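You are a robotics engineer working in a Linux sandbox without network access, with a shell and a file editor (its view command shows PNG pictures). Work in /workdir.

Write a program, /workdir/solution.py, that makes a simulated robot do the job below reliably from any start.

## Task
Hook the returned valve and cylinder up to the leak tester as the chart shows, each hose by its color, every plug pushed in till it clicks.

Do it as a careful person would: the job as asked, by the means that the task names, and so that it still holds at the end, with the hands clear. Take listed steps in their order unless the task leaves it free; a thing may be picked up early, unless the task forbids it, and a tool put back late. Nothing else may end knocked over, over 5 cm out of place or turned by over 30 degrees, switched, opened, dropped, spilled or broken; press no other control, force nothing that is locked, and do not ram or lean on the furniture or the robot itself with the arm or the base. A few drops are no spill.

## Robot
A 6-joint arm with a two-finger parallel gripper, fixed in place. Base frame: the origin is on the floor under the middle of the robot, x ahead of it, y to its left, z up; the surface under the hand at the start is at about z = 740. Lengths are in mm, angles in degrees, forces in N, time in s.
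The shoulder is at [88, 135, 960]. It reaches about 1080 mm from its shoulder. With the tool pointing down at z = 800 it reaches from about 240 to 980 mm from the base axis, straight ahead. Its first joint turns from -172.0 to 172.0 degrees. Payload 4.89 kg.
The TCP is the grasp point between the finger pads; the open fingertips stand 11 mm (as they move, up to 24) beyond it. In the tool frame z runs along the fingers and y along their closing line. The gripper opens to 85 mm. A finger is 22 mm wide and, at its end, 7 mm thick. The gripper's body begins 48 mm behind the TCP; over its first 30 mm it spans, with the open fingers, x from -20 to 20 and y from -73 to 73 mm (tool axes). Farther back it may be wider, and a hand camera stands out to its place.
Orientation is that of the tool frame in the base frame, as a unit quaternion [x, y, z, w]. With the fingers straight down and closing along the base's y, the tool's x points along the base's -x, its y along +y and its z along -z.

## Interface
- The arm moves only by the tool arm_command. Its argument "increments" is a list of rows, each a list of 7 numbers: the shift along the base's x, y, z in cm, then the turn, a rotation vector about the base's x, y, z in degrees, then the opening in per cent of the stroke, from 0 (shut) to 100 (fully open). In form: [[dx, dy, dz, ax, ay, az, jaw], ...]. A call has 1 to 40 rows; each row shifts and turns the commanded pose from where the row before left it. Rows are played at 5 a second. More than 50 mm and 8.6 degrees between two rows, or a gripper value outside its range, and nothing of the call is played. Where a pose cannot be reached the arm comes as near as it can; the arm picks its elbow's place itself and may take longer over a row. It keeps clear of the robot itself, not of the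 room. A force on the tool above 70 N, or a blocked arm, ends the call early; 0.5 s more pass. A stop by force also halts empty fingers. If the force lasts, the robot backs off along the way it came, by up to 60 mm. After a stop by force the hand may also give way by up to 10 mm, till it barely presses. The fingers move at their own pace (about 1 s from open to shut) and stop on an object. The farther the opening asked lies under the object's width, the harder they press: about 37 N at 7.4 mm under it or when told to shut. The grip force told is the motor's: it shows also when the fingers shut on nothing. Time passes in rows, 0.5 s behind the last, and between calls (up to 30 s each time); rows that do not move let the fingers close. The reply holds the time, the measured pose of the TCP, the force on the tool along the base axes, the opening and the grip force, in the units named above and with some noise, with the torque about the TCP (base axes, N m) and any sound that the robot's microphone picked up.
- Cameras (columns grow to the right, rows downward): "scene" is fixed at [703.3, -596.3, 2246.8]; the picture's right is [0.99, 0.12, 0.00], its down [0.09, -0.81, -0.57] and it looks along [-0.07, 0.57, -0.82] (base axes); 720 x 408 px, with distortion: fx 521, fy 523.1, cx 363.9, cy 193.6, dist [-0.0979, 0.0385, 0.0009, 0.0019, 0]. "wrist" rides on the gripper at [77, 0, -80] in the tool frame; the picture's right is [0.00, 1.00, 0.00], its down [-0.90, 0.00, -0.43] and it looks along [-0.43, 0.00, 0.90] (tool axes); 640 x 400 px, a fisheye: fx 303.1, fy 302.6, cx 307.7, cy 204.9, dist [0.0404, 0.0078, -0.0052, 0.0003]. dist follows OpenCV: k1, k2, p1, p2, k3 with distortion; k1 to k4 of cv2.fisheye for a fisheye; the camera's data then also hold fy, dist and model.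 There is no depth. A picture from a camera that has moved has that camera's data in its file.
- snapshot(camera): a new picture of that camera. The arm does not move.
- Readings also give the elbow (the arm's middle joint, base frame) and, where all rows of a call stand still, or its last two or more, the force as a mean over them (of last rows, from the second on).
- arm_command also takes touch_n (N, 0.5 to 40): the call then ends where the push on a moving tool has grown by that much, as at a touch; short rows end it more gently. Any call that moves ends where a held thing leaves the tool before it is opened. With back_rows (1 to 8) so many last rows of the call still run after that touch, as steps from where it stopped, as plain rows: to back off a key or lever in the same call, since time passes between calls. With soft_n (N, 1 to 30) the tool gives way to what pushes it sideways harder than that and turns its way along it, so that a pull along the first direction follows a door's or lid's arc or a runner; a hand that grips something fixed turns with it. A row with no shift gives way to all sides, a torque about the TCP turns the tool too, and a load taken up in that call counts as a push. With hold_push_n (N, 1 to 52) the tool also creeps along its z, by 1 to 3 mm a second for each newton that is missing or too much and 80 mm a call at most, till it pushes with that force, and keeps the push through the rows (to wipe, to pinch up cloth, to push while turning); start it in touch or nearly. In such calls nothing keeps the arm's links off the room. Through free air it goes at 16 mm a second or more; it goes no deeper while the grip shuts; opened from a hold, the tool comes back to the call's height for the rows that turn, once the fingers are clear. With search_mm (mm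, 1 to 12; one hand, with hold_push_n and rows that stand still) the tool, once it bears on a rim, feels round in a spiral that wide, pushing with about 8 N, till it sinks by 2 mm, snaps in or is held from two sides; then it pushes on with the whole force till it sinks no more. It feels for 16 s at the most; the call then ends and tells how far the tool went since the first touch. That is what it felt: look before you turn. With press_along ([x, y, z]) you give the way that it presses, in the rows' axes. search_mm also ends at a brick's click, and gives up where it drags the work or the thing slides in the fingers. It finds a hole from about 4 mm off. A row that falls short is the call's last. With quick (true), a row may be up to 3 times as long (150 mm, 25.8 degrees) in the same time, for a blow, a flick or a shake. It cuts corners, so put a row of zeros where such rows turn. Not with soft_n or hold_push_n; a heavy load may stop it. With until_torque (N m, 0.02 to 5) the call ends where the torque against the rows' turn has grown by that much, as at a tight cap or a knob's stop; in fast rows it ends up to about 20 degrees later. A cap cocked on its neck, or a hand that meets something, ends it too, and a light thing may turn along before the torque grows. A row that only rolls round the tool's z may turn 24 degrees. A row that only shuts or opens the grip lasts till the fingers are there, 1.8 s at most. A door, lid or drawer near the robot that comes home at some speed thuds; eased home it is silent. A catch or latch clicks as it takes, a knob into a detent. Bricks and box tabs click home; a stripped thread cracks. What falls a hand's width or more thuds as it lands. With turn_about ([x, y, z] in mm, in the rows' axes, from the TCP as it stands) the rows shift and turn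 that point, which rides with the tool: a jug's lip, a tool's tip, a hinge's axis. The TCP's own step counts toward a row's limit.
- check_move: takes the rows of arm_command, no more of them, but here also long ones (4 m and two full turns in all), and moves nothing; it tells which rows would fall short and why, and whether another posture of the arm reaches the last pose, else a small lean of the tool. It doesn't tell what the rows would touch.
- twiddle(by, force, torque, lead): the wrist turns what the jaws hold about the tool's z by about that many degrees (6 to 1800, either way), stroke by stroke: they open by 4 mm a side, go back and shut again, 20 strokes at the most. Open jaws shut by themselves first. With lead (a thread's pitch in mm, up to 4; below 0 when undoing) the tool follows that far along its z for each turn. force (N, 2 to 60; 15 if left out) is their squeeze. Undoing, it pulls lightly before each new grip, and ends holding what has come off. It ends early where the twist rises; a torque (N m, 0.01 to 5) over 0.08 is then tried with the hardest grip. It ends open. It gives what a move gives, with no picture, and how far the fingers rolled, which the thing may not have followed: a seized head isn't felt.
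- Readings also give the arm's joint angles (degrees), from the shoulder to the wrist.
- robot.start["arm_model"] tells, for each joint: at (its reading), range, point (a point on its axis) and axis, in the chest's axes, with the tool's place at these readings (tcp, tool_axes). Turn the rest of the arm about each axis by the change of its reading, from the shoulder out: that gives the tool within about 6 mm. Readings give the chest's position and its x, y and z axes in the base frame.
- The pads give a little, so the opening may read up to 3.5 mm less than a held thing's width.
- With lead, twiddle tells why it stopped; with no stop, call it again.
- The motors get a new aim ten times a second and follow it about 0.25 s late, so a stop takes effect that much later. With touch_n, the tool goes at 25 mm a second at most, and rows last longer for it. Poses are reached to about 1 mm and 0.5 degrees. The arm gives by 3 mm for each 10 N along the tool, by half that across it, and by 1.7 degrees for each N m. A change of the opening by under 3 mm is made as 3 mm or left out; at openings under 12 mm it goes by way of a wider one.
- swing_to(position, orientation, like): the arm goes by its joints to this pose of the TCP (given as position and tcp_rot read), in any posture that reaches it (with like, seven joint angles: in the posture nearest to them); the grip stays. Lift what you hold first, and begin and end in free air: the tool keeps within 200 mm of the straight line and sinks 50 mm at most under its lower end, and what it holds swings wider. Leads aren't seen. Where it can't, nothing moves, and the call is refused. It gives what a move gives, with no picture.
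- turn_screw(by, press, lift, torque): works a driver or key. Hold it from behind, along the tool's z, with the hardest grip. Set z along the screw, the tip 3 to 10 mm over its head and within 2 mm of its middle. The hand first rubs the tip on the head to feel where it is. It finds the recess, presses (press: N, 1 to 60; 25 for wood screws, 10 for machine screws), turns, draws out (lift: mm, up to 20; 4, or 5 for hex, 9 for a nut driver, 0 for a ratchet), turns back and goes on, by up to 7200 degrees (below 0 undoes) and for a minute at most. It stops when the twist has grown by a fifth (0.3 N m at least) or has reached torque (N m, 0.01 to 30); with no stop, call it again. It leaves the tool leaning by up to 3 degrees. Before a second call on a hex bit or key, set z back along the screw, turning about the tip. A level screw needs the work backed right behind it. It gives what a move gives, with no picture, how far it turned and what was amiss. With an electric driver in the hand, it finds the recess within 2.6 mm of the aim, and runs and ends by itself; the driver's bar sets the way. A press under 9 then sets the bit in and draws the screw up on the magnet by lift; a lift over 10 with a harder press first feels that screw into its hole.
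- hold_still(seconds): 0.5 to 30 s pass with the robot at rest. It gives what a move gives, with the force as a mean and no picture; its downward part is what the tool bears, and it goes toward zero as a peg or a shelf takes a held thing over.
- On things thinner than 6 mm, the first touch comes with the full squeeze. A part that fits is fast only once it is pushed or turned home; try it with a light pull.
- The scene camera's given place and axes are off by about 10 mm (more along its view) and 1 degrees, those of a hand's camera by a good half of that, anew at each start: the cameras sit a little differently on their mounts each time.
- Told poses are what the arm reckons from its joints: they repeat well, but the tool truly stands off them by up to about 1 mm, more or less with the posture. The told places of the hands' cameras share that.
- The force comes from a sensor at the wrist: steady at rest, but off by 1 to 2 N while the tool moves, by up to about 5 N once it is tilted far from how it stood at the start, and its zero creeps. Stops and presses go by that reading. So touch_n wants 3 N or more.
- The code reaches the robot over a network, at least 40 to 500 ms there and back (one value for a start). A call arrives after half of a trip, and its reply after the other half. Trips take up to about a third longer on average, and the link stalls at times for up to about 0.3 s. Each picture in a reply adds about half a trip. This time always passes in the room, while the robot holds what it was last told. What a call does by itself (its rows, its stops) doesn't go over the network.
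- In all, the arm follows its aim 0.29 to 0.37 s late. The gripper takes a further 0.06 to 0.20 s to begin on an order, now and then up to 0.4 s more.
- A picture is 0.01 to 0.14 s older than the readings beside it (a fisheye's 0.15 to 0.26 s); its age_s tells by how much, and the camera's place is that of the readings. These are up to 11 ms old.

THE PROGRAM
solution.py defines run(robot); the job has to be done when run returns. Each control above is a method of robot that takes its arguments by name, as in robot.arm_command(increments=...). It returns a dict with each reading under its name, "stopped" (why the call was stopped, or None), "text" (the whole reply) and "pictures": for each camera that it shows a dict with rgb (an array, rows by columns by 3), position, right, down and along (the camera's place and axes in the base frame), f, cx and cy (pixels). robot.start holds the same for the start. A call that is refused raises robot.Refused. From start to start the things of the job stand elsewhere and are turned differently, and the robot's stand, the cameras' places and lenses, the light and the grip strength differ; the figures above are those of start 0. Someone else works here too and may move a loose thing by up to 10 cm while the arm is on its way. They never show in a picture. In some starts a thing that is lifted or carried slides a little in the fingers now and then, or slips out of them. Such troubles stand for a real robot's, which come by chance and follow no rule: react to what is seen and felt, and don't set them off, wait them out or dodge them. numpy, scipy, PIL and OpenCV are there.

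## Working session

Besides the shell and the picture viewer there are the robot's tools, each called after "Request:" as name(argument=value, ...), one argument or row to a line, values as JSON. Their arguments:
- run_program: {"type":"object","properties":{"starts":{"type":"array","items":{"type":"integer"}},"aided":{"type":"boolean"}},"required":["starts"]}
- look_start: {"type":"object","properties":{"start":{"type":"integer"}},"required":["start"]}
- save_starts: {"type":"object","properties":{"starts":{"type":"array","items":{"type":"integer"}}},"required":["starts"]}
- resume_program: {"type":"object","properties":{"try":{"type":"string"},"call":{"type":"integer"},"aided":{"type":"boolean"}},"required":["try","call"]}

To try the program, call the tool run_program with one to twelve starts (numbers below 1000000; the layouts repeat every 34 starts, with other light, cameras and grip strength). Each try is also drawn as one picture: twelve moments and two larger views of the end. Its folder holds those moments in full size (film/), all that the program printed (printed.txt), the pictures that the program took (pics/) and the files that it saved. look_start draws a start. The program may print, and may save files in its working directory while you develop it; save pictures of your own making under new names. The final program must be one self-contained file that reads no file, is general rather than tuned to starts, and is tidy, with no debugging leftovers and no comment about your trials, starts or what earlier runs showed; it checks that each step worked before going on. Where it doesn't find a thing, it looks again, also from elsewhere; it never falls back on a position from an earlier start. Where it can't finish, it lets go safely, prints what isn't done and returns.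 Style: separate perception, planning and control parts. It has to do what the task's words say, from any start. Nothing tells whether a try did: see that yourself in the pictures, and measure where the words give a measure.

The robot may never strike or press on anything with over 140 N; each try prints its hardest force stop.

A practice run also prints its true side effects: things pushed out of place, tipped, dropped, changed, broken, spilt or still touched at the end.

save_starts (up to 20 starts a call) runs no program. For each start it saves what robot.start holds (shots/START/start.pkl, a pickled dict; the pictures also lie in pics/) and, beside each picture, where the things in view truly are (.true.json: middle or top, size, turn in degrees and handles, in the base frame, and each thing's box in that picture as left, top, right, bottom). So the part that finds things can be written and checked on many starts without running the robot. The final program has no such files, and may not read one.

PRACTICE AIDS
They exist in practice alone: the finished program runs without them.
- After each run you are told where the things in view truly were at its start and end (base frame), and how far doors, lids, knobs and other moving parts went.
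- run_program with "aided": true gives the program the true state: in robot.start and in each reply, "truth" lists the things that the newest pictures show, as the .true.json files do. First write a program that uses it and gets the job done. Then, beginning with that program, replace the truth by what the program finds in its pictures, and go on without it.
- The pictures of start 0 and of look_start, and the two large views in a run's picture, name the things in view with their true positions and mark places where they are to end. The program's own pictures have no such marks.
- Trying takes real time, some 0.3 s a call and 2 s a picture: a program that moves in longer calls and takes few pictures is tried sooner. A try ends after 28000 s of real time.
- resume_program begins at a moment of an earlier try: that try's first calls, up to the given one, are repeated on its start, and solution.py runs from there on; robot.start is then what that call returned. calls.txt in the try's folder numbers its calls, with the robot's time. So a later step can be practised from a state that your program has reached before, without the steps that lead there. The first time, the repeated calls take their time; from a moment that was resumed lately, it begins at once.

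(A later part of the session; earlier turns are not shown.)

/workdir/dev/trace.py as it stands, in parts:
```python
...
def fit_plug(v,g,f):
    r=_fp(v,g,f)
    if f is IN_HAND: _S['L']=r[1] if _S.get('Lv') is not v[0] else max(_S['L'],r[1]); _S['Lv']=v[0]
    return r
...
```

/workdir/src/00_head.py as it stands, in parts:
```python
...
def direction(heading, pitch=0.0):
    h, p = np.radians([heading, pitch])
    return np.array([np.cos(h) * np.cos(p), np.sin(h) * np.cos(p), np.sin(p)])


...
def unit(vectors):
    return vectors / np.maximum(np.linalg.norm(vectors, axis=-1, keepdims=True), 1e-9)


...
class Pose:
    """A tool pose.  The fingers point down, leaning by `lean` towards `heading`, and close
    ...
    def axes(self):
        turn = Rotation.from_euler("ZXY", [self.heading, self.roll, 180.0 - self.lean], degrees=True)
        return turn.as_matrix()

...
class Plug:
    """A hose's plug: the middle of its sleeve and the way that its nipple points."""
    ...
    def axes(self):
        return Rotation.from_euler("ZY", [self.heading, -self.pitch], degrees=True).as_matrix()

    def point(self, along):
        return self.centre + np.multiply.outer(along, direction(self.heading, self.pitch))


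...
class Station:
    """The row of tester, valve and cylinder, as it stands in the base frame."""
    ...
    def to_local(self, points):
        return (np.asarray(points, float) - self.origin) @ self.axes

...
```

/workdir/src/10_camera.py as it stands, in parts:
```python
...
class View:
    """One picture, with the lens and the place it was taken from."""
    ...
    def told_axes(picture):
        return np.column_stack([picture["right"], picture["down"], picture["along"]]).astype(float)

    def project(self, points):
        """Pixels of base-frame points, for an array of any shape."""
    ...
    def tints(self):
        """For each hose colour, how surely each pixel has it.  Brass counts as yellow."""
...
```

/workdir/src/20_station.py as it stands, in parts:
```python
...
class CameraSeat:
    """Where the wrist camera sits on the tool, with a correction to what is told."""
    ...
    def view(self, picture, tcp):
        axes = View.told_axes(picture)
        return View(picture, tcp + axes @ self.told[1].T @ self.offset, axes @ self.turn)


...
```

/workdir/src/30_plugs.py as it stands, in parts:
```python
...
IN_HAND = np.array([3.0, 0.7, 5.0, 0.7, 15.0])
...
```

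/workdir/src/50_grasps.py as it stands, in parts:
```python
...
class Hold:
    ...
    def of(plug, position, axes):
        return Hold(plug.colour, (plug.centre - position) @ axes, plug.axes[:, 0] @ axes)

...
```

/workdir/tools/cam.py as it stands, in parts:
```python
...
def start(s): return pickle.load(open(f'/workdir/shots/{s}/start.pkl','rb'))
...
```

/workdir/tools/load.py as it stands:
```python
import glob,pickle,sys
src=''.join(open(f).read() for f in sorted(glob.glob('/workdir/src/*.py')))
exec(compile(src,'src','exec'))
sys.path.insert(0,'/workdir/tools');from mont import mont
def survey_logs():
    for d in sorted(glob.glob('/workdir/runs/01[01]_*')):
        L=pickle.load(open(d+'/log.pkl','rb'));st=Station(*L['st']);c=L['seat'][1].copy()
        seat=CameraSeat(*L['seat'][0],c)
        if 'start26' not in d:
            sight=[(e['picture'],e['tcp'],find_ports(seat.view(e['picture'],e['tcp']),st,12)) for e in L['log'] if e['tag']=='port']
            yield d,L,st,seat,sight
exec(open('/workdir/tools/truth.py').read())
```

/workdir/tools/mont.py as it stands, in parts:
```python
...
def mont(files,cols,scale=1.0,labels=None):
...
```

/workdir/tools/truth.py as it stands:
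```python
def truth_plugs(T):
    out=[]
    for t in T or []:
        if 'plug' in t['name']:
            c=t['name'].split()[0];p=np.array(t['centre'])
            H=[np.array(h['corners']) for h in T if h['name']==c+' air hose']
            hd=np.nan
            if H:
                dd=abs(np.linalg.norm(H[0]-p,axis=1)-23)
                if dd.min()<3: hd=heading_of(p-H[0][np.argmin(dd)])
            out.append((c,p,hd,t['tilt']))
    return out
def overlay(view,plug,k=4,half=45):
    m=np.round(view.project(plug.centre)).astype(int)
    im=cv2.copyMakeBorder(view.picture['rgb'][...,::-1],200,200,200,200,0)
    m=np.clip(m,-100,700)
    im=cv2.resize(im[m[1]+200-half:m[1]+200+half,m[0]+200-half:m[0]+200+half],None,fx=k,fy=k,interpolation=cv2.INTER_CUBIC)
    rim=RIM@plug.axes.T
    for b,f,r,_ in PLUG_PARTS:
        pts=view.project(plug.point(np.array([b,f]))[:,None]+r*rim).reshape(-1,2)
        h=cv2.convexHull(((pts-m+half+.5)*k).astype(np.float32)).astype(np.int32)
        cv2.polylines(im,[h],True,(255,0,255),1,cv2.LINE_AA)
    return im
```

```bash
cd /workdir && cat > tools/ends.py <<'E'
import sys,cv2,glob
sys.path.insert(0,'/workdir/tools');from mont import mont
ds=[d for a in sys.argv[1:] for d in sorted(glob.glob('/workdir/runs/'+a))]
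cv2.imwrite('/workdir/v/a.png',mont([cv2.imread(d+'/film.png')[600:,640:] for d in ds],3,0.8,[d.split('/')[-1] for d in ds]))
E
python3 tools/ends.py '013_*'; grep -v -e inspect -e descend runs/013_start26/log.txt | cut -c1-230
```

```text
[22 t36] station [746.1 462.5 740.2] 44.95 [-0.3 -1.1 -5.8 -0.   0.  -0. ]
[27 t47]    survey => 2 views, y[-108, -152]h87L0.92 y[-220, -166]h107L0.92 r[-145, 5]h89L0.87 g[-105, 124]h-126L0.87 g[-64, 92]h-126L0.86 r[-197, 4]h91L0.85 b[-208, 97]h-87L0.82 b[-260, 94]h-87L0.81
[27 t47] do_errand <yellow[-107.7, -151.9, 8.4] h87 p3.7 err[-0.2, -0.1, 0.6] tilt90 L0.92 ->NOSE c17.2>
[40 t73]    check_hold => yellow[-82.1, -308.9, 49.1] h1 p1.0 err[2.9, -0.3, -0.7] tilt90 hold[-3.3, 0.5, 25.1] lean28.8 w16.8 gf37.7 L0.93
[66 t122]     adv 1.0:1 2.3:0 4.3:-0 5.3:2 6.5:5 7.4:7 9.9:5 10.6:10(3,0) 10.9:12 11.8:18(4,0) 12.3:21(3,0) SNAP 17.1:14 17.0:3(-3,-3) 17.1:-4(-3,-3) 17.0:-9(-4,-3) 17.0:-2 finger x -1.7
[66 t122]    survey => 2 views, y[-212, -168]h66L0.90 r[-197, 4]h91L0.88 g[-105, 124]h-126L0.87 r[-145, 4]h89L0.86 g[-64, 93]h-126L0.86 b[-260, 94]h-86L0.82 b[-208, 97]h-88L0.80
[66 t122] do_errand <red[-145.2, 4.5, 8.2] h89 p1.0 err[-0.1, -0.2, 0.4] tilt90 L0.86 ->REAR c17.5>
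[80 t149]    check_hold => red[-85.7, -190.1, 49.5] h0 p-0.1 err[-0.6, -0.2, 0.7] tilt90 hold[-3.0, 0.4, 22.7] lean30.0 w16.8 gf37.3 L0.83
[104 t193]     adv 1.5:0 2.5:2 3.4:4(3,-1) 4.0:6(3,1) 5.0:8 7.4:6 8.3:10 8.7:14 9.4:18 SNAP 13.2:13 13.3:-1(-3,-3) 13.2:-5(-3,-2) 13.2:-7 13.3:-3 finger x -4.1
[104 t193]    survey => 2 views, y[-237, -163]h82L0.91 r[-176, -71]h72L0.89 g[-105, 124]h-126L0.87 g[-64, 93]h-126L0.86 b[-260, 94]h-87L0.83 b[-208, 97]h-87L0.81
[104 t193] do_errand <red[-175.7, -70.7, 8.4] h72 p0.2 err[-0.9, -0.3, -0.4] tilt90 L0.89 ->A c9.8>
[118 t219]    check_hold => red[-83.4, -29.9, 49.5] h0 p2.1 err[1.2, -0.5, -0.3] tilt90 hold[-2.8, 0.4, 23.8] lean28.2 w16.8 gf37.4 L0.83
[144 t266]     adv 0.9:1 2.2:1 3.9:2 4.5:4 5.9:7 8.7:5 9.6:8 10.2:12 11.0:16 11.6:20 SNAP 15.6:13 15.7:2 15.7:-5(-1,-4) 15.7:-5 15.6:-9(-1,-3) 15.6:-3 finger x -1.9
[144 t266]    survey => 2 views, g[-105, 124]h-126L0.87 g[-64, 92]h-126L0.86 b[-208, 97]h-87L0.81 b[-260, 94]h-87L0.81 y[-255, -130]h93L0.77
[144 t266] do_errand <blue[-208.2, 97.1, 8.3] h-87 p4.3 err[0.7, -0.5, 0.4] tilt90 L0.81 ->SUPPLY c18.1>
[158 t293]    check_hold => blue[-84.6, 299.2, 50.4] h-0 p-1.5 err[1.0, -0.3, -0.4] tilt90 hold[-1.6, 0.5, 23.9] lean31.4 w16.8 gf38.1 L0.78
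[182 t336]     adv 0.9:-1 3.1:0 4.0:1 4.6:3 5.7:6 7.8:3 9.3:8 9.7:11 10.7:16 SNAP 14.2:11 14.2:-1 14.2:-5(1,-3) 14.1:-9(1,-3) 14.1:-1 finger x -2.7
[182 t336]    survey => 2 views, g[-105, 124]h-126L0.88 g[-64, 92]h-126L0.86 b[-257, 118]h-91L0.82 y[-255, -130]h94L0.78
[182 t336] do_errand <blue[-256.7, 118.2, 8.3] h-91 p3.8 err[0.7, -0.9, -0.5] tilt90 L0.82 ->IN c10.6>
[195 t362]    check_hold => blue[-84.3, 30.4, 50.1] h-1 p2.1 err[1.0, -0.3, 0.3] tilt90 hold[-2.7, 0.4, 23.3] lean28.3 w16.8 gf38.1 L0.79
[220 t407]     adv 1.7:1 2.8:0 3.9:1 4.9:4 5.9:7 8.5:4 9.4:8 10.0:11 10.9:15 11.7:20 SNAP 15.9:14 15.9:1 15.9:-5 15.8:-9 15.8:-0 finger x -1.4
[220 t407]    survey => 2 views, g[-105, 124]h-127L0.87 g[-64, 92]h-126L0.86 y[-255, -130]h93L0.77
[220 t407] do_errand <green[-105.1, 123.7, 8.4] h-127 p-2.2 err[0.2, 0.3, 0.6] tilt90 L0.87 ->VENT c19.6>
[234 t435]    check_hold => green[-84.9, 89.7, 49.3] h-1 p-1.1 err[0.5, -0.4, -0.5] tilt90 hold[-1.5, 0.3, 23.1] lean15.0 w16.8 gf37.9 L0.83
[258 t478]     adv 1.6:-0 2.9:1 4.2:4 4.8:6 7.2:4 7.9:6 8.8:11 9.4:15 10.3:20(0,3) SNAP 14.4:13 14.5:1 14.4:-5(-1,-3) 14.4:-7 14.4:-2 finger x -1.2
[258 t478]    survey => 2 views, g[-17, 92]h-32L0.82 y[-255, -130]h94L0.77
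[258 t478] do_errand <yellow[-255.4, -129.8, 8.2] h94 p-3.0 err[-0.6, 0.6, -0.6] tilt90 L0.77 ->B c22.6>
[260 t483] tug yellow[-256.4, -129.2, 3.6] h93 p-4.6 err[0.5, 1.5, -5.2] tilt90 L0.77
[268 t500] lay_down [655.9, 189.9, 743.8]
[276 t518]    survey => 2 views, y[-336, -165]h113L0.89 g[-17, 91]h-32L0.82
[276 t518] do_errand <yellow[-336.0, -164.5, 8.2] h113 p3.3 err[-2.5, -0.7, -0.5] tilt90 L0.89 ->B c21.5>
[290 t546]    check_hold => yellow[-85.9, -89.3, 51.9] h2 p1.3 err[-0.7, 0.2, 1.1] tilt90 hold[-1.9, 0.5, 21.1] lean28.7 w16.8 gf37.7 L0.89
[314 t590]     adv 1.4:2 2.7:3 3.4:5 3.6:6 6.1:5 7.3:8 8.0:11 8.7:15 9.5:20 SNAP 13.6:12 13.6:0 13.6:-4 13.6:-8 13.5:-0 finger x -2.0
[314 t590]    survey => 2 views, g[-17, 92]h-33L0.82
[314 t590] do_errand <green[-17.0, 91.6, 8.4] h-33 p-0.2 err[0.2, -0.8, 0.6] tilt90 L0.82 ->LEAK c38.2>
[316 t594] tug green[-7.6, 90.1, 11.1] h-2 p-5.4 err[8.9, -1.9, 4.2] tilt90 L0.71
[324 t608]     call: stopped in row 3: the force on the tool changed by as much as was asked; the commanded pose now lies on the row's line, as far along as the tool got None [0.8, 0.4, 0.0]
[324 t608] lay_down [677.1, 520.9, 751.3]
[325 t612]     call: None pop [-0.1, 0.4, -0.3]
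[329 t621]     call: None thud [-0.5, -0.3, -0.2]
[332 t625]    survey => 2 views, g[-48, 149]h-35L0.86 g[-61, 200]h3L0.85
[332 t625] do_errand <green[-47.7, 148.7, 8.4] h-35 p0.7 err[1.3, -0.2, -0.5] tilt90 L0.86 ->LEAK c8.5>
[346 t649]    check_hold => green[-85.8, 220.7, 50.1] h0 p-1.1 err[-0.3, 0.4, 0.3] tilt90 hold[-1.0, 0.6, 22.7] lean31.2 w16.8 gf37.9 L0.81
[366 t688]     adv 1.9:0 2.4:2 3.8:5 4.4:6 6.6:4 7.3:6 8.6:10 9.1:14 9.7:19 SNAP 13.8:12 13.7:2(0,-3) 13.7:-5 13.6:-8 13.7:-3 finger x -1.9
[366 t688] cpu 22
```

View /workdir/v/a.png

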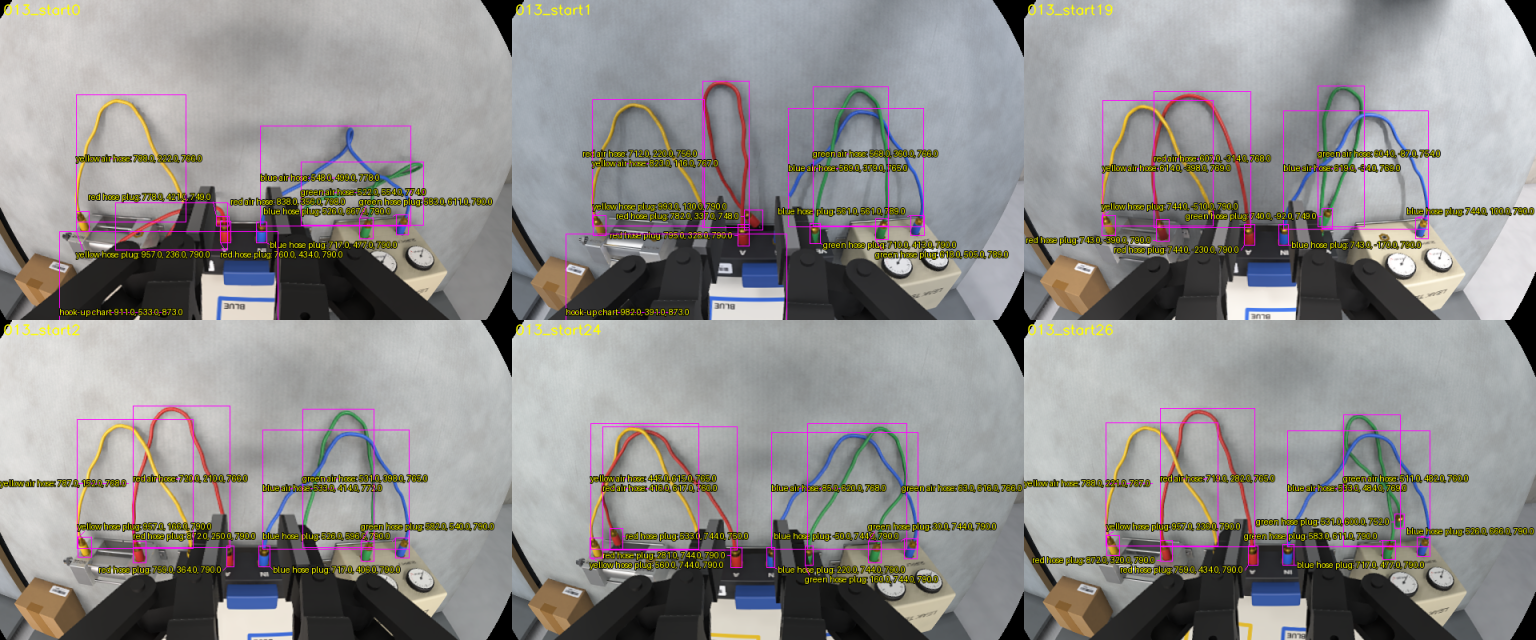

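```bash
cd /workdir && cat > tools/brief.py <<'E'
import sys,re,glob
for a in sys.argv[2:]:
  for d in sorted(glob.glob('/workdir/runs/'+a)):
    print('==',d.split('/')[-1]);n=0;last=None
    for l in open(d+'/log.txt'):
        l=l.rstrip()
        if 'survey' in l:
            n+=1
            if n>int(sys.argv[1]):break
            P={m[0]+m[1]:m for m in re.findall(r'(\w)(\[-?\d+, -?\d+\])h(-?\d+)L([\d.]+)',l)}
            pos=lambda k:eval(k[1:])
            new=[k for k in P if last is None or not any(j[0]==k[0] and abs(pos(j)[0]-pos(k)[0])+abs(pos(j)[1]-pos(k)[1])<10 for j in last)]
            print('   now',' '.join(f"{k.replace(' ','')}h{P[k][2]}"+(f"L{P[k][3]}" if float(P[k][3])<.72 else '') for k in new));last=P
        elif 'do_errand <' in l:
            m=re.search(r'\[(\d+) .*<(\w)\w+\[(.*?), (.*?), (.*?)\] h(-?\d+).*->(\w+) c([\d.]+)',l);print(f"{m[1]} {m[2]}[{float(m[3]):.0f},{float(m[4]):.0f}]h{m[6]}->{m[7]} c{m[8]}",end='')
        elif '!!' in l: 
            if 'do_errand' in l: print(' !!',l.split('do_errand')[1][:45],end='')
        elif 'call:' in l: print(' <'+('stop' if 'stopped' in l else '')+' '+l.split(' [')[-2].split()[-1]+'>',end='')
        elif re.search(r'\] (tug|lay_down|regrip|push_collar|sweep|verify)',l): print(' '+l.split()[2],end='')
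        elif 'SNAP' in l: print(' SNAP',end='')
    print()
E
python3 tools/brief.py 11 '013_start0' '013_start1' '013_start19' '013_start2' '013_start24'
```

```text
== 013_start0
   now y[-173,-105]h122 y[-215,-134]h121 r[-86,-112]h117 r[-39,-88]h119 g[-71,-17]h-94 g[-123,-11]h-95 b[-195,145]h-122 b[-239,172]h-122
27 g[-123,-11]h-95->VENT c17.2 SNAP   now g[-73,-3]h-82
62 g[-73,-3]h-82->LEAK c8.7 SNAP   now 
107 y[-173,-105]h122->NOSE c17.7 SNAP   now y[-186,-155]h70
153 y[-186,-155]h70->B c10.6 !!  the plug sits askew in the fingers lay_down <stop None>   now y[-96,-48]h58
191 y[-96,-48]h58->B c9.0 SNAP   now r[-83,-119]h111
236 r[-83,-119]h111->A c16.9 SNAP   now r[-6,-52]h85
282 r[-6,-52]h85->REAR c40.0 tug !!  there is no room for the fingers at the plug   now 
297 r[-6,-52]h84->REAR c52.0 tug !!  there is no room for the fingers at the plug   now r[0,-111]h137L0.56
312 r[-0,-111]h137->REAR c50.0 !!  the plug is not where it was seen   now 
327 b[-231,168]h-138->SUPPLY c53.9 tug lay_down <stop None>   now b[-217,102]h-7 b[-220,76]h-36 b[-254,101]h177L0.61
354 b[-217,102]h-7->SUPPLY c30.9 tug lay_down
== 013_start1
   now y[-221,-46]h54 y[-262,-14]h53 r[-68,-27]h102 g[-92,100]h-71 g[-43,117]h-71 r[-17,-17]h102 b[-201,91]h-74 b[-250,78]h-74
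27 g[-92,100]h-71->VENT c17.0 SNAP   now g[-11,117]h-14 g[-69,121]h-171L0.59
71 y[-221,-45]h53->NOSE c18.2 SNAP   now y[-248,-55]h94 y[-53,-369]h-19L0.61
118 y[-248,-56]h94->B c10.5 SNAP   now 
164 r[-68,-28]h101->A c19.2 SNAP   now 
211 b[-251,78]h-74->IN c19.9 SNAP   now b[-106,113]h-9 g[-82,114]h-159L0.55
250 b[-106,113]h-9->SUPPLY c18.8 tug lay_down   now b[-108,209]h38 g[-25,185]h7
268 b[-108,209]h38->SUPPLY c9.1 SNAP   now 
306 g[-24,185]h14->LEAK c14.3 SNAP   now 
342 r[-13,-16]h34->REAR c38.1 !!  the plug is out of reach   now 
347 r[-13,-16]h34->REAR c50.1 !!  the plug is out of reach   now 
352 r[-13,-15]h34->REAR c62.1 !!  the plug is out of reach
== 013_start19
   now y[-191,-170]h112 r[-107,-44]h51 r[-67,-77]h51 g[-80,123]h-80 b[-234,102]h-115 b[-179,86]h-117 g[-52,127]h-87 y[-239,-189]h110
27 r[-67,-77]h51->REAR c16.7 SNAP   now 
64 r[-109,-50]h42->A c9.1 SNAP   now y[-197,-165]h-25
112 g[-80,123]h-81->VENT c19.8 <stop None> !!  a finger met something 5 mm early   now y[-153,-415]h-115
131 y[-153,-415]h-115->B c17.6 !!  the plug is not where it was seen   now y[-211,-161]h98L0.70
140 b[-179,85]h-116->SUPPLY c25.8 SNAP   now b[-192,133]h-74
205 b[-192,133]h-74->IN c9.9 SNAP   now 
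253 g[-80,129]h-83->VENT c34.6 <stop None> !!  a finger met something 4 mm early   now 
278 g[-54,127]h-89->LEAK c33.2 tug !!  there is no room for the fingers at the plug   now y[-211,-161]h99L0.71
287 g[-54,127]h-89->LEAK c45.2 tug !!  there is no room for the fingers at the plug   now 
304 y[-196,-166]h-26->B c46.4 tug !!  there is no room for the fingers at the plug   now 
321 g[-79,129]h-83->VENT c46.2 <stop None> !!  a finger met something 5 mm early
== 013_start2
   now y[-191,-106]h71 r[-84,-171]h63 y[-240,-88]h71 g[-84,80]h-86 g[-136,76]h-85 b[-207,30]h-79 b[-258,20]h-79 r[-38,-194]h64
31 g[-84,80]h-86->LEAK c16.9 SNAP   now g[-124,87]h-55
69 g[-124,87]h-55->VENT c9.2 SNAP   now 
107 r[-84,-171]h63->A c16.9 SNAP   now r[-21,-165]h-9
145 r[-21,-165]h-9->REAR c8.3 SNAP   now y[-211,-102]h55
184 b[-207,31]h-77->SUPPLY c18.1 SNAP   now b[-258,48]h-95
230 b[-258,48]h-95->IN c10.6 SNAP   now 
271 y[-212,-102]h57->B c32.0 tug lay_down   now y[-271,-3]h34 y[-212,-151]h-3
289 y[-271,-3]h34->B c21.2 SNAP   now y[-286,-217]h-105
328 y[-286,-217]h-105->NOSE c10.9 SNAP
== 013_start24
   now y[-197,-155]h61 y[-243,-130]h61 r[-81,-183]h90 g[-91,118]h-86 r[-29,-182]h90 g[-39,123]h-85 b[-194,158]h-99 b[-245,166]h-100 b[-201,406]h-145L0.68
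27 r[-81,-182]h90->A c16.9 SNAP   now y[-196,-129]h65 r[0,-154]h13 y[-240,-123]h59
72 g[-91,118]h-85->VENT c17.0 SNAP   now g[-11,118]h-26
117 b[-193,157]h-101->SUPPLY c17.9 SNAP   now b[-233,153]h-88
164 b[-233,153]h-88->IN c10.3 SNAP   now g[-25,130]h166L0.58
211 y[-196,-129]h65->NOSE c18.5 SNAP   now r[-8,-233]h87
259 y[-240,-116]h88->B c10.4 SNAP   now r[-8,-285]h4 r[-119,-109]h19L0.68
303 r[-119,-109]h19->REAR c15.4 !!  the plug is not where it was seen   now 
318 r[-120,-109]h20->REAR c28.2 !!  the plug is not where it was seen   now 
333 r[-10,-285]h5->REAR c38.1 !!  the plug is out of reach   now 
346 g[-25,130]h165->LEAK c42.9 tug lay_down   now g[-212,-25]h-66
364 g[-212,-25]h-66->LEAK c10.2 SNAP
```

```bash
cd /workdir && grep -B6 -m1 'askew' runs/013_start0/log.txt | cut -c1-200; grep -B3 -m1 'has moved' runs/013_start0/log.txt | cut -c1-200;  grep -B4 -m1 'early' runs/013_start19/log.txt | cut -c1-200; grep -h check_hold runs/013*/log.txt | sed 's/.*=> //' | awk '{print $1,$5,$6,$7,$8,$9,$13,$14,$15,$16}' | sed 's/\[[-0-9.]*, / /' | sort | awk 'NR%2==0'
cat > tools/show.py <<'E'
# usage: show.py run:n1,n2 run:n3 ...   (wrist pictures by call number, nearest at or after)
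import sys,pickle,cv2
sys.path.insert(0,'/workdir/tools');from mont import mont
ims=[];lab=[]
for a in sys.argv[1:]:
    d,ns=a.split(':');P=pickle.load(open(f'/workdir/runs/{d}/log.pkl','rb'))['pics']
    for n in ns.split(','):
        lo,hi=(map(int,n.split('-')) if '-' in n else (int(n),None))
        sel=[p for p in P if lo<=p['n']<=hi] if hi else [next(p for p in P if p['n']>=lo)]
        for p in sel: ims.append(cv2.imdecode(p['picture']['rgb'],1)[...,::-1].copy());lab.append(f"{d} {p['n']} {p['tag']}")
cv2.imwrite('/workdir/v/a.png',mont(ims,3,0.8,lab))
E
python3 tools/show.py 013_start0:160,317,329 013_start19:114,116,280
```

```text
[153 t294] do_errand <yellow[-185.5, -155.2, 8.2] h70 p-1.9 err[0.3, -0.1, -0.3] tilt90 L0.91 ->B c10.6>
[155 t298]    inspect => yellow[-185.7, -155.2, 7.9] h71 p-2.1 err[0.2, 0.0, -0.6] tilt90 L0.90
[158 t303] descend G(P[-190.0, -167.7, 27.3] h71 l30 r0 o34.0 c0.0)
[166 t319]    check_hold => yellow[-86.1, -89.3, 50.2] h2 p6.1 err[-0.7, -0.4, 0.7] tilt90 hold[-1.0, 0.5, 22.6] lean23.8 w16.8 gf36.6 L0.89
[175 t335]     adv 1.0:5 1.0:10(0,3) 1.2:14(0,4) finger x -14.1
[175 t335]    check_hold => yellow[-68.6, -91.5, 50.5] h3 p8.4 err[-3.6, -0.3, 1.5] tilt84 hold[1.6, 0.2, 20.9] lean15.5 w16.8 gf36.3 L0.89
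[175 t335]   !! do_errand the plug sits askew in the fingers
[380 t747]    survey => 6 views, b[-216, 152]h-14L0.74 r[-6, -52]h84L0.73 b[-221, 172]h13L0.72 b[-257, 162]h-163L0.62 b[-285, 165]h3L0.62 r[0, -111]h136L0.55
[380 t747] do_errand <blue[-256.6, 161.7, 8.3] h-163 p1.0 err[37.0, 0.3, -0.8] tilt89 L0.62 ->IN c35.8>
[382 t751]    inspect => blue[-254.8, 161.8, 7.0] h-162 p-2.2 err[35.2, -0.1, -0.2] tilt89 L0.59
[385 t760]   !! do_errand the plug has moved
[112 t220] do_errand <green[-79.9, 123.3, 8.8] h-81 p1.3 err[0.7, -0.4, 0.4] tilt88 L0.86 ->VENT c19.8>
[114 t225]    inspect => green[-79.4, 123.4, 9.5] h-79 p0.5 err[0.7, 0.0, 1.1] tilt88 L0.85
[117 t230] descend G(P[-84.2, 136.1, 27.3] h-79 l30 r0 o28.0 c2.6)
[121 t238]     call: stopped in row 9: the force on the tool changed by as much as was asked; the commanded pose now lies on the row's line, as far along as the tool got None [-1.0, 0.4, 0.3]
[122 t240]   !! descend a finger met something 5 mm early
blue p-0.5 err[1.0, 0.8, -1.0] tilt90 lean30.2 w16.8 gf32.8 L0.82
blue p-1.1 err[0.5, -0.0, 0.6] tilt91 lean31.4 w16.8 gf36.2 L0.82
blue p-5.2 err[-1.3, 1.4, -1.0] tilt91 lean35.3 w16.8 gf37.3 L0.71
blue p0.0 err[-0.0, -0.2, 0.5] tilt90 lean29.3 w16.8 gf38.6 L0.79
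blue p10.1 err[0.5, 0.8, -0.1] tilt99 lean19.7 w16.8 gf31.9 L0.81
blue p2.5 err[2.4, 0.3, -0.8] tilt90 lean27.8 w16.8 gf32.9 L0.81
blue p5.7 err[0.2, 0.1, 1.4] tilt95 lean24.6 w16.8 gf37.0 L0.83
green p-0.8 err[0.0, 0.6, -0.0] tilt90 lean30.8 w16.8 gf31.9 L0.81
green p-1.1 err[0.5, -0.4, -0.5] tilt90 lean15.0 w16.8 gf37.9 L0.83
green p-2.8 err[-1.9, 1.4, -0.1] tilt90 lean33.2 w16.8 gf37.0 L0.78
green p0.3 err[-0.7, 0.8, 0.6] tilt90 lean29.9 w16.8 gf36.2 L0.80
green p1.1 err[-3.8, 0.1, 1.8] tilt93 lean29.5 w16.8 gf38.9 L0.75
green p1.3 err[0.3, 0.3, 0.5] tilt90 lean28.4 w16.8 gf36.5 L0.85
green p1.7 err[-0.2, 0.4, 0.5] tilt91 lean29.1 w16.8 gf32.4 L0.80
red p-1.1 err[-0.2, 0.1, 0.3] tilt90 lean30.7 w16.8 gf38.7 L0.83
red p1.6 err[1.2, 0.4, -0.8] tilt91 lean28.3 w14.7 gf37.0 L0.79
red p2.2 err[0.8, 0.9, -0.6] tilt90 lean27.8 w16.8 gf32.9 L0.85
red p3.2 err[2.1, 0.8, -1.1] tilt90 lean26.6 w16.8 gf31.6 L0.83
yellow p-0.1 err[0.6, 1.3, -0.8] tilt90 lean29.8 w16.8 gf36.6 L0.94
yellow p-4.6 err[1.4, 0.4, -0.3] tilt90 lean34.0 w16.8 gf32.4 L0.71
yellow p1.0 err[2.9, -0.3, -0.7] tilt90 lean28.8 w16.8 gf37.7 L0.93
yellow p1.6 err[1.5, -0.4, 0.4] tilt90 lean28.7 w16.8 gf38.7 L0.93
yellow p2.9 err[1.6, 0.7, -0.8] tilt90 lean27.1 w16.8 gf32.7 L0.92
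yellow p3.2 err[1.8, 1.2, -0.5] tilt90 lean27.3 w16.8 gf32.0 L0.91
yellow p6.1 err[-0.7, -0.4, 0.7] tilt90 lean23.8 w16.8 gf36.6 L0.89
```

View /workdir/v/a.png

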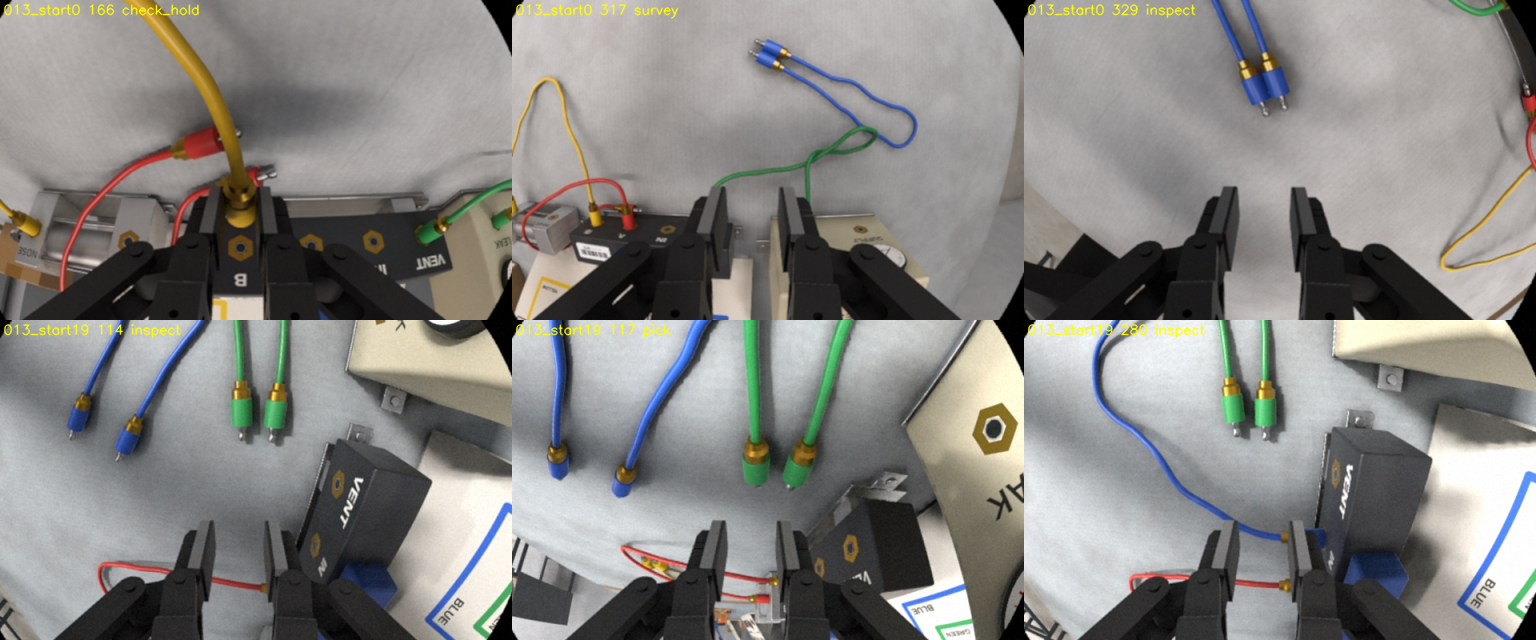

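```bash
cd /workdir && cat >> tools/truth.py <<'E'
def logged(pattern,tag=None):
    import glob,pickle
    for d in sorted(glob.glob('/workdir/runs/'+pattern)):
        try: L=pickle.load(open(d+'/log.pkl','rb'))
        except Exception: continue
        st=Station(*L['st'])
        for p in L['pics']:
            if tag is None or p['tag']==tag:
                pic=dict(p['picture']);pic['rgb']=cv2.imdecode(pic['rgb'],1)
                v=View(pic,p['position'],p['axes']);v.finger_row=v.project(p['tcp']+p['R']@[11,0,24])[1]
                yield d.split('/')[-1],st,p,v
def held_truth(p):
    G=p['tcp']+22*p['R'][:,2]
    T=truth_plugs(p['truth'])
    return min(T,key=lambda t:np.linalg.norm(t[1]-G)) if T else None
E
cat > /tmp/a.py <<'E'
exec(open('tools/load.py').read())
ims=[];lab=[]
for d,st,p,v in logged('013*','check_hold'):
    c,pos,hd,tilt=held_truth(p)
    if c!='yellow':continue
    P=Pose.of(p['tcp'],p['R'],0);g=Plug(c,p['tcp']+21.7*p['R'][:,2]+2.5*direction(P.heading),P.heading)
    q,s=fit_plug([v],g,IN_HAND)
    ims.append(overlay(v,q,3,42));lab.append(f"{d[9:]} p{q.pitch:.0f} t{tilt-90}")
    m=np.round(v.project(q.centre)).astype(int)
    im=v.picture['rgb'][m[1]-42:m[1]+42,m[0]-42:m[0]+42,::-1];ims.append(cv2.resize(im,None,fx=3,fy=3,interpolation=cv2.INTER_CUBIC));lab.append('')
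cv2.imwrite('v/a.png',mont(ims[:28],8,0.9,lab))
E
python3 /tmp/a.py
```

```text
(no output)
```

View /workdir/v/a.png

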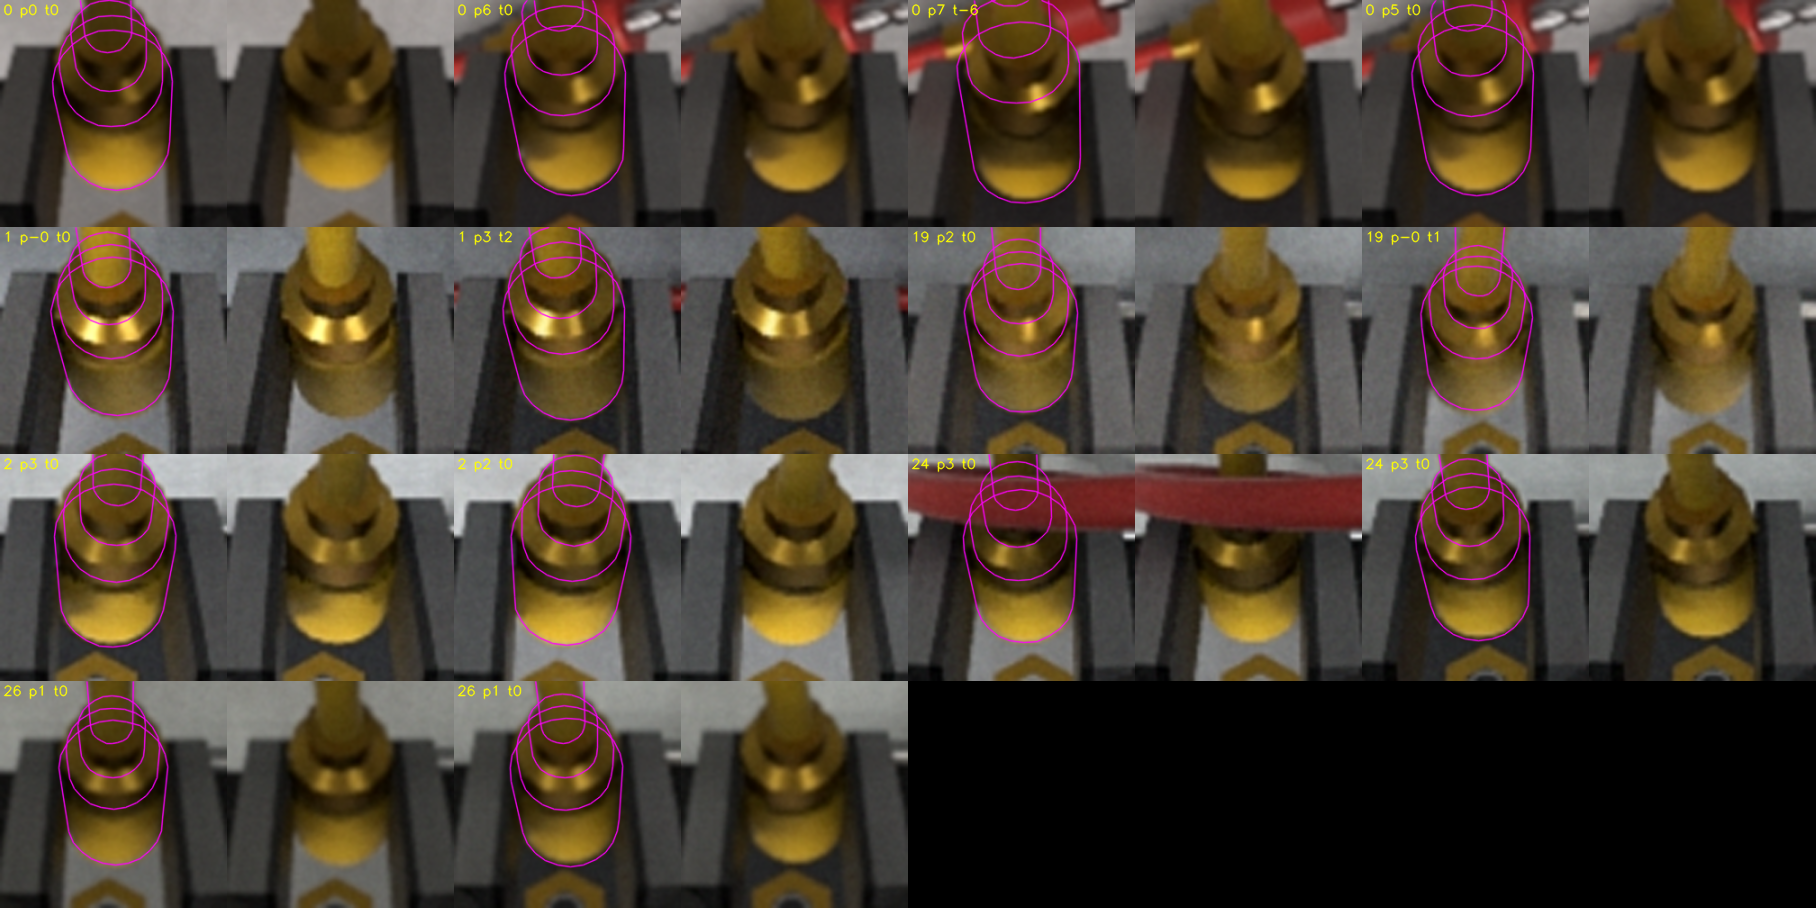

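```bash
cd /workdir && cat > tools/held_set.py <<'E'
def held_set(pattern='01[3-9]*'):
    out=[]
    for d,st,p,v in logged(pattern,'check_hold'):
        t=held_truth(p)
        if t is None: continue
        c,pos,hd,tilt=t;P=Pose.of(p['tcp'],p['R'],0)
        if abs(P.lean-30)>0.8 and st.to_local(p['tcp'])[0]<-90: pass
        out.append(dict(d=d,n=p['n'],v=v,c=c,pos=pos,tilt=tilt,tcp=p['tcp'],R=p['R'],P=P,dz=st.origin[2]-740))
    S=pickle.load(open('shots/2/start.pkl','rb'));R0=Rotation.from_quat(S['tcp_rot']).as_matrix();p0=S['pictures']['wrist']
    seat=CameraSeat((p0['position']-np.array(S['position']))@R0,R0.T@View.told_axes(p0),[-3.1,0.8,5.1,0,0.3,-0.2])
    for f in sorted(glob.glob('runs/008_start2/r*_snap_wrist.pkl'))[8:]:
        L=pickle.load(open(f,'rb'));R=np.array(L['tcp_R']);tcp=np.array(L['tcp_p'])
        c,pos,hd,tilt=min(truth_plugs(L['truth']),key=lambda t:np.linalg.norm(t[1]-tcp))
        out.append(dict(d='008',n=f[-19:-15],v=seat.view(L['pictures']['wrist'],tcp),c=c,pos=pos,tilt=tilt,tcp=tcp,R=R,P=Pose.of(tcp,R,0),dz=-.9))
    return out
def evaluate(H,fit,verbose=False):
    E=[]
    for h in H:
        P=h['P'];lean=30 if P.lean>20 else 14
        g=Plug(h['c'],h['tcp']+(21.7 if lean==30 else 19)*h['R'][:,2]+2.5*direction(P.heading,P.lean-lean),P.heading,P.lean-lean)
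        q=fit(h['v'],g);T=Plug(h['c'],h['pos']+[0,0,h['dz']],P.heading,h['tilt']-90)
        e=(q.point(25.)-T.point(25.))@T.axes;E.append([*e,q.pitch-T.pitch])
        if verbose and (abs(e[2])>1.5 or abs(E[-1][3])>3): print(h['d'],h['n'],h['c'],np.round(E[-1],1),'true moved',((T.centre-g.centre)@g.axes).round(1),round(T.pitch-g.pitch))
    E=np.array(E);print('tip err mean',E.mean(0).round(2),'sd',E.std(0).round(2),'max',abs(E).max(0).round(1),'n>1.5:',(abs(E[:,2])>1.5).sum(),'of',len(E))
E
cat > /tmp/a.py <<'E'
exec(open('tools/load.py').read());exec(open('tools/held_set.py').read())
import time
H=held_set()
print('nominal');evaluate(H,lambda v,g:g,True)
print('mask');evaluate(H,lambda v,g:fit_plug([v],g,IN_HAND)[0])
print('mask tight');evaluate(H,lambda v,g:fit_plug([v],g,np.array([.3,.7,3,.7,3]))[0])
def edge_fit(v,g,arcs,sat=.25,prior=.004,pw=1.):
    rgb=np.sqrt(cv2.GaussianBlur(v.picture['rgb'].astype(np.float32),(0,0),0.7)+10)
    gx,gy=(cv2.Sobel(rgb,cv2.CV_32F,a,b,scale=1/8) for a,b in((1,0),(0,1)))
    pts=[];nrm=[];w=[]
    for s,r,lo,hi,wt in arcs:
        a=np.radians(np.linspace(lo,hi,7));a=np.r_[a,-a]
        p=np.c_[np.full(len(a),s),r*np.sin(a),r*np.cos(a)];t=np.c_[0*a,np.cos(a),-np.sin(a)]
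        pts.append(p);n=unit(v.project(g.centre+(p+.1*t)@g.axes.T)-v.project(g.centre+p@g.axes.T));nrm.append(n[:,::-1]*[1,-1]);w+= [wt]*len(a)
    pts=np.concatenate(pts);nrm=np.concatenate(nrm);w=np.array(w)/np.sum(w)
    def search(c,rng):
        G=np.stack(np.meshgrid(*[c[i]+r for i,r in enumerate(rng)],indexing='ij'),-1).reshape(-1,4)
        co,si=np.cos(np.radians(G[:,3:])),np.sin(np.radians(G[:,3:]))
        L=np.stack([pts[:,0]*co-pts[:,2]*si+G[:,:1],pts[:,1]+G[:,1:2],pts[:,0]*si+pts[:,2]*co+G[:,2:3]],-1)
        px=v.project(g.centre+L@g.axes.T).astype(np.float32)
        e=np.linalg.norm(cv2.remap(gx,px[...,0],px[...,1],1)*nrm[:,:1]+cv2.remap(gy,px[...,0],px[...,1],1)*nrm[:,1:],axis=-1)
        sc=(e/(e+sat))@w-prior*np.log1p((G[:,0]/1.)**2+(G[:,1]/1)**2+(G[:,2]/1.)**2+(G[:,3]/2)**2)*pw
        k=sc.argmax();return G[k]
    b=search([0,0,0,0],[np.arange(-6,6.1,1.5),np.arange(-1,1.1,1),np.arange(-4,4.1,.5),np.arange(-21,22,1.5)])
    b=search(b,[np.arange(-1.5,1.6,.5),np.arange(-.75,.8,.25),np.arange(-.6,.61,.2),np.arange(-2,2.1,.5)])
    return Plug(g.colour,g.centre+g.axes@b[:3],g.heading,g.pitch+b[3])
A=[(11,8.5,0,60,2),(-11,8.5,0,60,.5),(-11,7,0,70,1),(-16.5,7,0,80,1),(-16.5,7,85,140,1),(-25,4.75,0,80,.5),(-25,4.75,85,130,.5),(-19,4.75,0,70,.5)]
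for prior in (.003,.01,.02):
    t=time.time();print('edge',prior);evaluate(H,lambda v,g:edge_fit(v,g,A,.4,prior),prior==.01)
print((time.time()-t)/len(H))
E
python3 /tmp/a.py
```

```text
nominal
013_start0 250 red [-1.4 -0.3  1.  -4. ] true moved [ 1.5  0.3 -2.6] 4
013_start0 509 blue [ 0.3 -0.3 -2.  -4.8] true moved [-0.3  0.3 -0.1] 5
013_start1 131 yellow [ 0.6 -0.2 -1.6 -2.1] true moved [-0.6  0.2  0.7] 2
013_start1 178 red [-4.4  0.2  5.7 -1.1] true moved [ 4.5 -0.2 -6.1] 1
013_start19 547 green [-0.7 -0.1 -2.4 -5. ] true moved [0.6 0.1 0.3] 5
013_start2 244 blue [-1.  -0.3 -4.3 -9.2] true moved [0.6 0.3 0.4] 9
013_start26 234 green [ 0.5 -0.8  2.9 -0. ] true moved [-0.5  0.8 -3. ] 0
008 r059 green [ 0.9 -0.6  1.8  0.9] true moved [-0.9  0.6 -1.4] -1
008 r066 green [ 1.3 -0.2  4.9  5.8] true moved [-1.7  0.2 -2.3] -6
008 r072 green [ 1.4 -0.8  4.1  5.3] true moved [-1.7  0.8 -1.7] -5
008 r079 green [ 1.7 -0.   4.8  6.6] true moved [-2.1  0.  -1.7] -7
008 r085 green [ 1.4 -0.4  5.4  6.5] true moved [-1.8  0.4 -2.4] -7
008 r091 green [1.6 0.  4.8 5.6] true moved [-2.  -0.  -2.2] -6
008 r098 green [ 1.8 -0.8 -1.5 -5.3] true moved [-1.8  0.8 -1. ] 5
008 r105 green [ 2.7 -0.  -0.3 -4.2] true moved [-2.7  0.  -1.7] 4
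008 r112 green [ 2.3 -0.2 -1.  -5.4] true moved [-2.3  0.2 -1.6] 5
tip err mean [ 0.19 -0.2   0.37 -0.35] sd [1.09 0.42 1.84 2.66] max [4.4 0.9 5.7 9.2] n>1.5: 13 of 60
mask
tip err mean [-0.38  0.45  0.02  0.08] sd [1.65 0.67 1.91 3.28] max [ 4.7  1.7  7.5 13.4] n>1.5: 9 of 60
mask tight
tip err mean [ 0.12  0.46 -0.04  0.18] sd [0.98 0.67 1.65 2.73] max [ 4.   1.7  7.3 10.7] n>1.5: 10 of 60
edge 0.003
tip err mean [-3.03  0.41 -0.27 -2.48] sd [2.41 0.49 4.42 7.43] max [ 8.   1.5 12.8 22.6] n>1.5: 17 of 60
edge 0.01
013_start1 40 green [ -7.    0.9 -11.2 -16.8] true moved [ 1.4 -0.1 -0.6] 0
013_start1 178 red [-6.5  1.   1.7 -1.1] true moved [ 4.5 -0.2 -6.1] 1
013_start19 162 blue [-1.6 -0.2  5.8  6.9] true moved [-0.1  0.7 -0.2] 1
013_start19 514 green [ -7.1   0.2 -11.8 -18.3] true moved [ 0.8  0.3 -0.7] 0
013_start24 225 yellow [ -0.    1.1  -6.6 -22.6] true moved [ 0.6 -0.1  0.2] 1
tip err mean [-1.61  0.37 -0.02 -0.96] sd [1.75 0.51 2.47 4.37] max [ 7.1  1.5 11.8 22.6] n>1.5: 5 of 60
edge 0.02
tip err mean [-0.64  0.32  0.17  0.02] sd [1.13 0.5  0.52 0.58] max [6.5 1.4 1.7 1.2] n>1.5: 1 of 60
0.20178165435791015
```

```bash
cd /workdir && cat > src/35_held.py <<'E'
# ======================================================================================
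# Perception: the plug between the fingers
# ======================================================================================

def arc(along, radius, first, last):
    """Points on a ring round a plug's axis, between two angles from its top and on both sides."""
    angles = np.radians(np.linspace(first, last, 7)) * [[1], [-1]]
    return np.stack([np.full(14, along), radius * np.sin(angles).ravel(), radius * np.cos(angles).ravel()], axis=1)


# What the hand's camera sees of a held plug: edges (the sleeve's front rim counts most), and
# points that have the hose's colour or brass, or that lie just beyond the sleeve.
HELD_EDGES = np.concatenate([arc(11, 8.5, 0, 60)] * 3 + [
    arc(-11, 8.5, 0, 60), arc(-11, 7, 0, 70), arc(-11, 7, 5, 65), arc(-16.5, 7, 0, 80), arc(-16.5, 7, 85, 140),
    arc(-16.5, 7, 10, 130), arc(-19, 4.75, 0, 70), arc(-25, 4.75, 0, 130)])
HELD_SLEEVE = np.concatenate([arc(8, 8.0, 0, 50), arc(-6, 8.5, 0, 40)])
HELD_BRASS = np.concatenate([arc(-13, 7, 0, 50), arc(-17.5, 5.5, 70, 130)])
HELD_BEYOND = arc(12, 10.0, 0, 50)


def fit_held_plug(view, expected):
    """Where a gripped plug has slid or tipped to, and how much of it has the right colours."""
    image = np.sqrt(cv2.GaussianBlur(view.picture["rgb"].astype(np.float32), (0, 0), 0.7) + 10)
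    slopes = [cv2.Sobel(image, cv2.CV_32F, *order, scale=1 / 8) for order in ((1, 0), (0, 1))]
    tangents = np.cross([0.01, 0, 0], HELD_EDGES)
    steps = np.subtract(*view.project(expected.centre + np.array([HELD_EDGES + tangents, HELD_EDGES]) @ expected.axes.T))
    normals = unit(steps)[:, ::-1] * [1, -1]
    best, colours = np.zeros(4), 0.0
    for spans in (((7.5, 1.5), (1, 1), (7, 0.5), (24, 1.5)), ((1.5, 0.5), (0.75, 0.25), (0.6, 0.2), (2, 0.5))):
        trials = best + np.array(list(product(*(np.arange(-span, span + 0.01, step) for span, step in spans))))
        trials = trials[np.abs(trials[:, 2] - 0.15 * trials[:, 3] * 0) < 8]
        turns = expected.axes @ Rotation.from_euler("y", -trials[:, 3], degrees=True).as_matrix()
        centres = expected.centre + trials[:, :3] @ expected.axes.T

        def sample(picture, points):
            return view.sample(picture, centres[:, None] + points @ turns.transpose(0, 2, 1))

        edges = np.linalg.norm(sum(sample(slope, HELD_EDGES) * normals[:, [k]] for k, slope in enumerate(slopes)), axis=2)
        own = view.tints[expected.colour]
        sleeve, beyond, brass = (sample(*pair).mean(axis=1) for pair in (
            (own, HELD_SLEEVE), (own, HELD_BEYOND), (view.tints["yellow"], HELD_BRASS)))
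        oddness = np.log1p(np.sum((trials / [1, 1, 1, 2]) ** 2, axis=1) + (trials[:, 0] / 2) ** 4)
        k = np.argmax((edges / (edges + 0.4)).mean(axis=1) + CW * (sleeve - beyond + brass) - PW * oddness)
        best, centre, colours = trials[k], centres[k], min(sleeve[k], brass[k])
    return replace(expected, centre=centre, pitch=expected.pitch + best[3]), colours


E
sed -i '/trials\[:, 2\] - 0.15/d' src/35_held.py
cat > /tmp/a.py <<'E'
exec(open('tools/load.py').read());exec(open('tools/held_set.py').read())
import time
H=held_set()
for CW,PW in ((.1,.005),(.1,.015),(.2,.005),(.2,.015),(.2,.025)):
    t=time.time();print(CW,PW);C=[]
    def f(v,g):
        q,c=fit_held_plug(v,g);C.append(c);return q
    evaluate(H,f,True)
print((time.time()-t)/len(H),np.sort(C)[:8].round(2))
E
python3 /tmp/a.py
```

```text
0.1 0.005
013_start19 162 blue [-1.6 -0.4  5.8  6.9] true moved [-0.1  0.7 -0.2] 1
013_start24 178 blue [1.8 0.2 1.4 5.8] true moved [-0.5  0.1 -0.7] 0
013_start24 225 yellow [ -2.9   1.3  -3.6 -14.6] true moved [ 0.6 -0.1  0.2] 1
tip err mean [-1.51  0.39  0.41 -0.17] sd [1.37 0.54 0.98 2.33] max [ 6.4  1.5  5.8 14.6] n>1.5: 2 of 60
0.1 0.015
013_start1 178 red [-5.5  1.   1.6 -0.6] true moved [ 4.5 -0.2 -6.1] 1
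013_start24 225 yellow [ -2.9   1.3  -3.6 -14.6] true moved [ 0.6 -0.1  0.2] 1
tip err mean [-0.5   0.36  0.05 -0.13] sd [1.03 0.54 0.67 1.98] max [ 5.5  1.4  3.6 14.6] n>1.5: 2 of 60
0.2 0.005
013_start0 250 red [ 5.7 -0.3  1.4 12.5] true moved [ 1.5  0.3 -2.6] 4
013_start0 509 blue [-1.6  0.2  1.6  1.2] true moved [-0.3  0.3 -0.1] 5
013_start24 178 blue [1.8 0.2 1.4 5.8] true moved [-0.5  0.1 -0.7] 0
013_start24 225 yellow [ -2.9   1.3  -3.6 -14.6] true moved [ 0.6 -0.1  0.2] 1
tip err mean [-1.09  0.38  0.26  0.06] sd [1.61 0.53 0.72 2.7 ] max [ 5.7  1.5  3.6 14.6] n>1.5: 2 of 60
0.2 0.015
013_start24 178 blue [0.4 0.2 1.8 5.3] true moved [-0.5  0.1 -0.7] 0
013_start24 225 yellow [ -2.9   1.3  -3.6 -14.6] true moved [ 0.6 -0.1  0.2] 1
tip err mean [-0.49  0.37  0.06 -0.02] sd [1.07 0.54 0.69 2.12] max [ 5.5  1.5  3.6 14.6] n>1.5: 2 of 60
0.2 0.025
013_start24 225 yellow [ -2.9   1.3  -3.6 -14.6] true moved [ 0.6 -0.1  0.2] 1
tip err mean [-0.31  0.34 -0.05 -0.11] sd [1.03 0.53 0.66 2.  ] max [ 5.5  1.4  3.6 14.6] n>1.5: 1 of 60
1.0561503887176513 [0.21 0.22 0.4  0.51 0.63 0.71 0.75 0.76]
```

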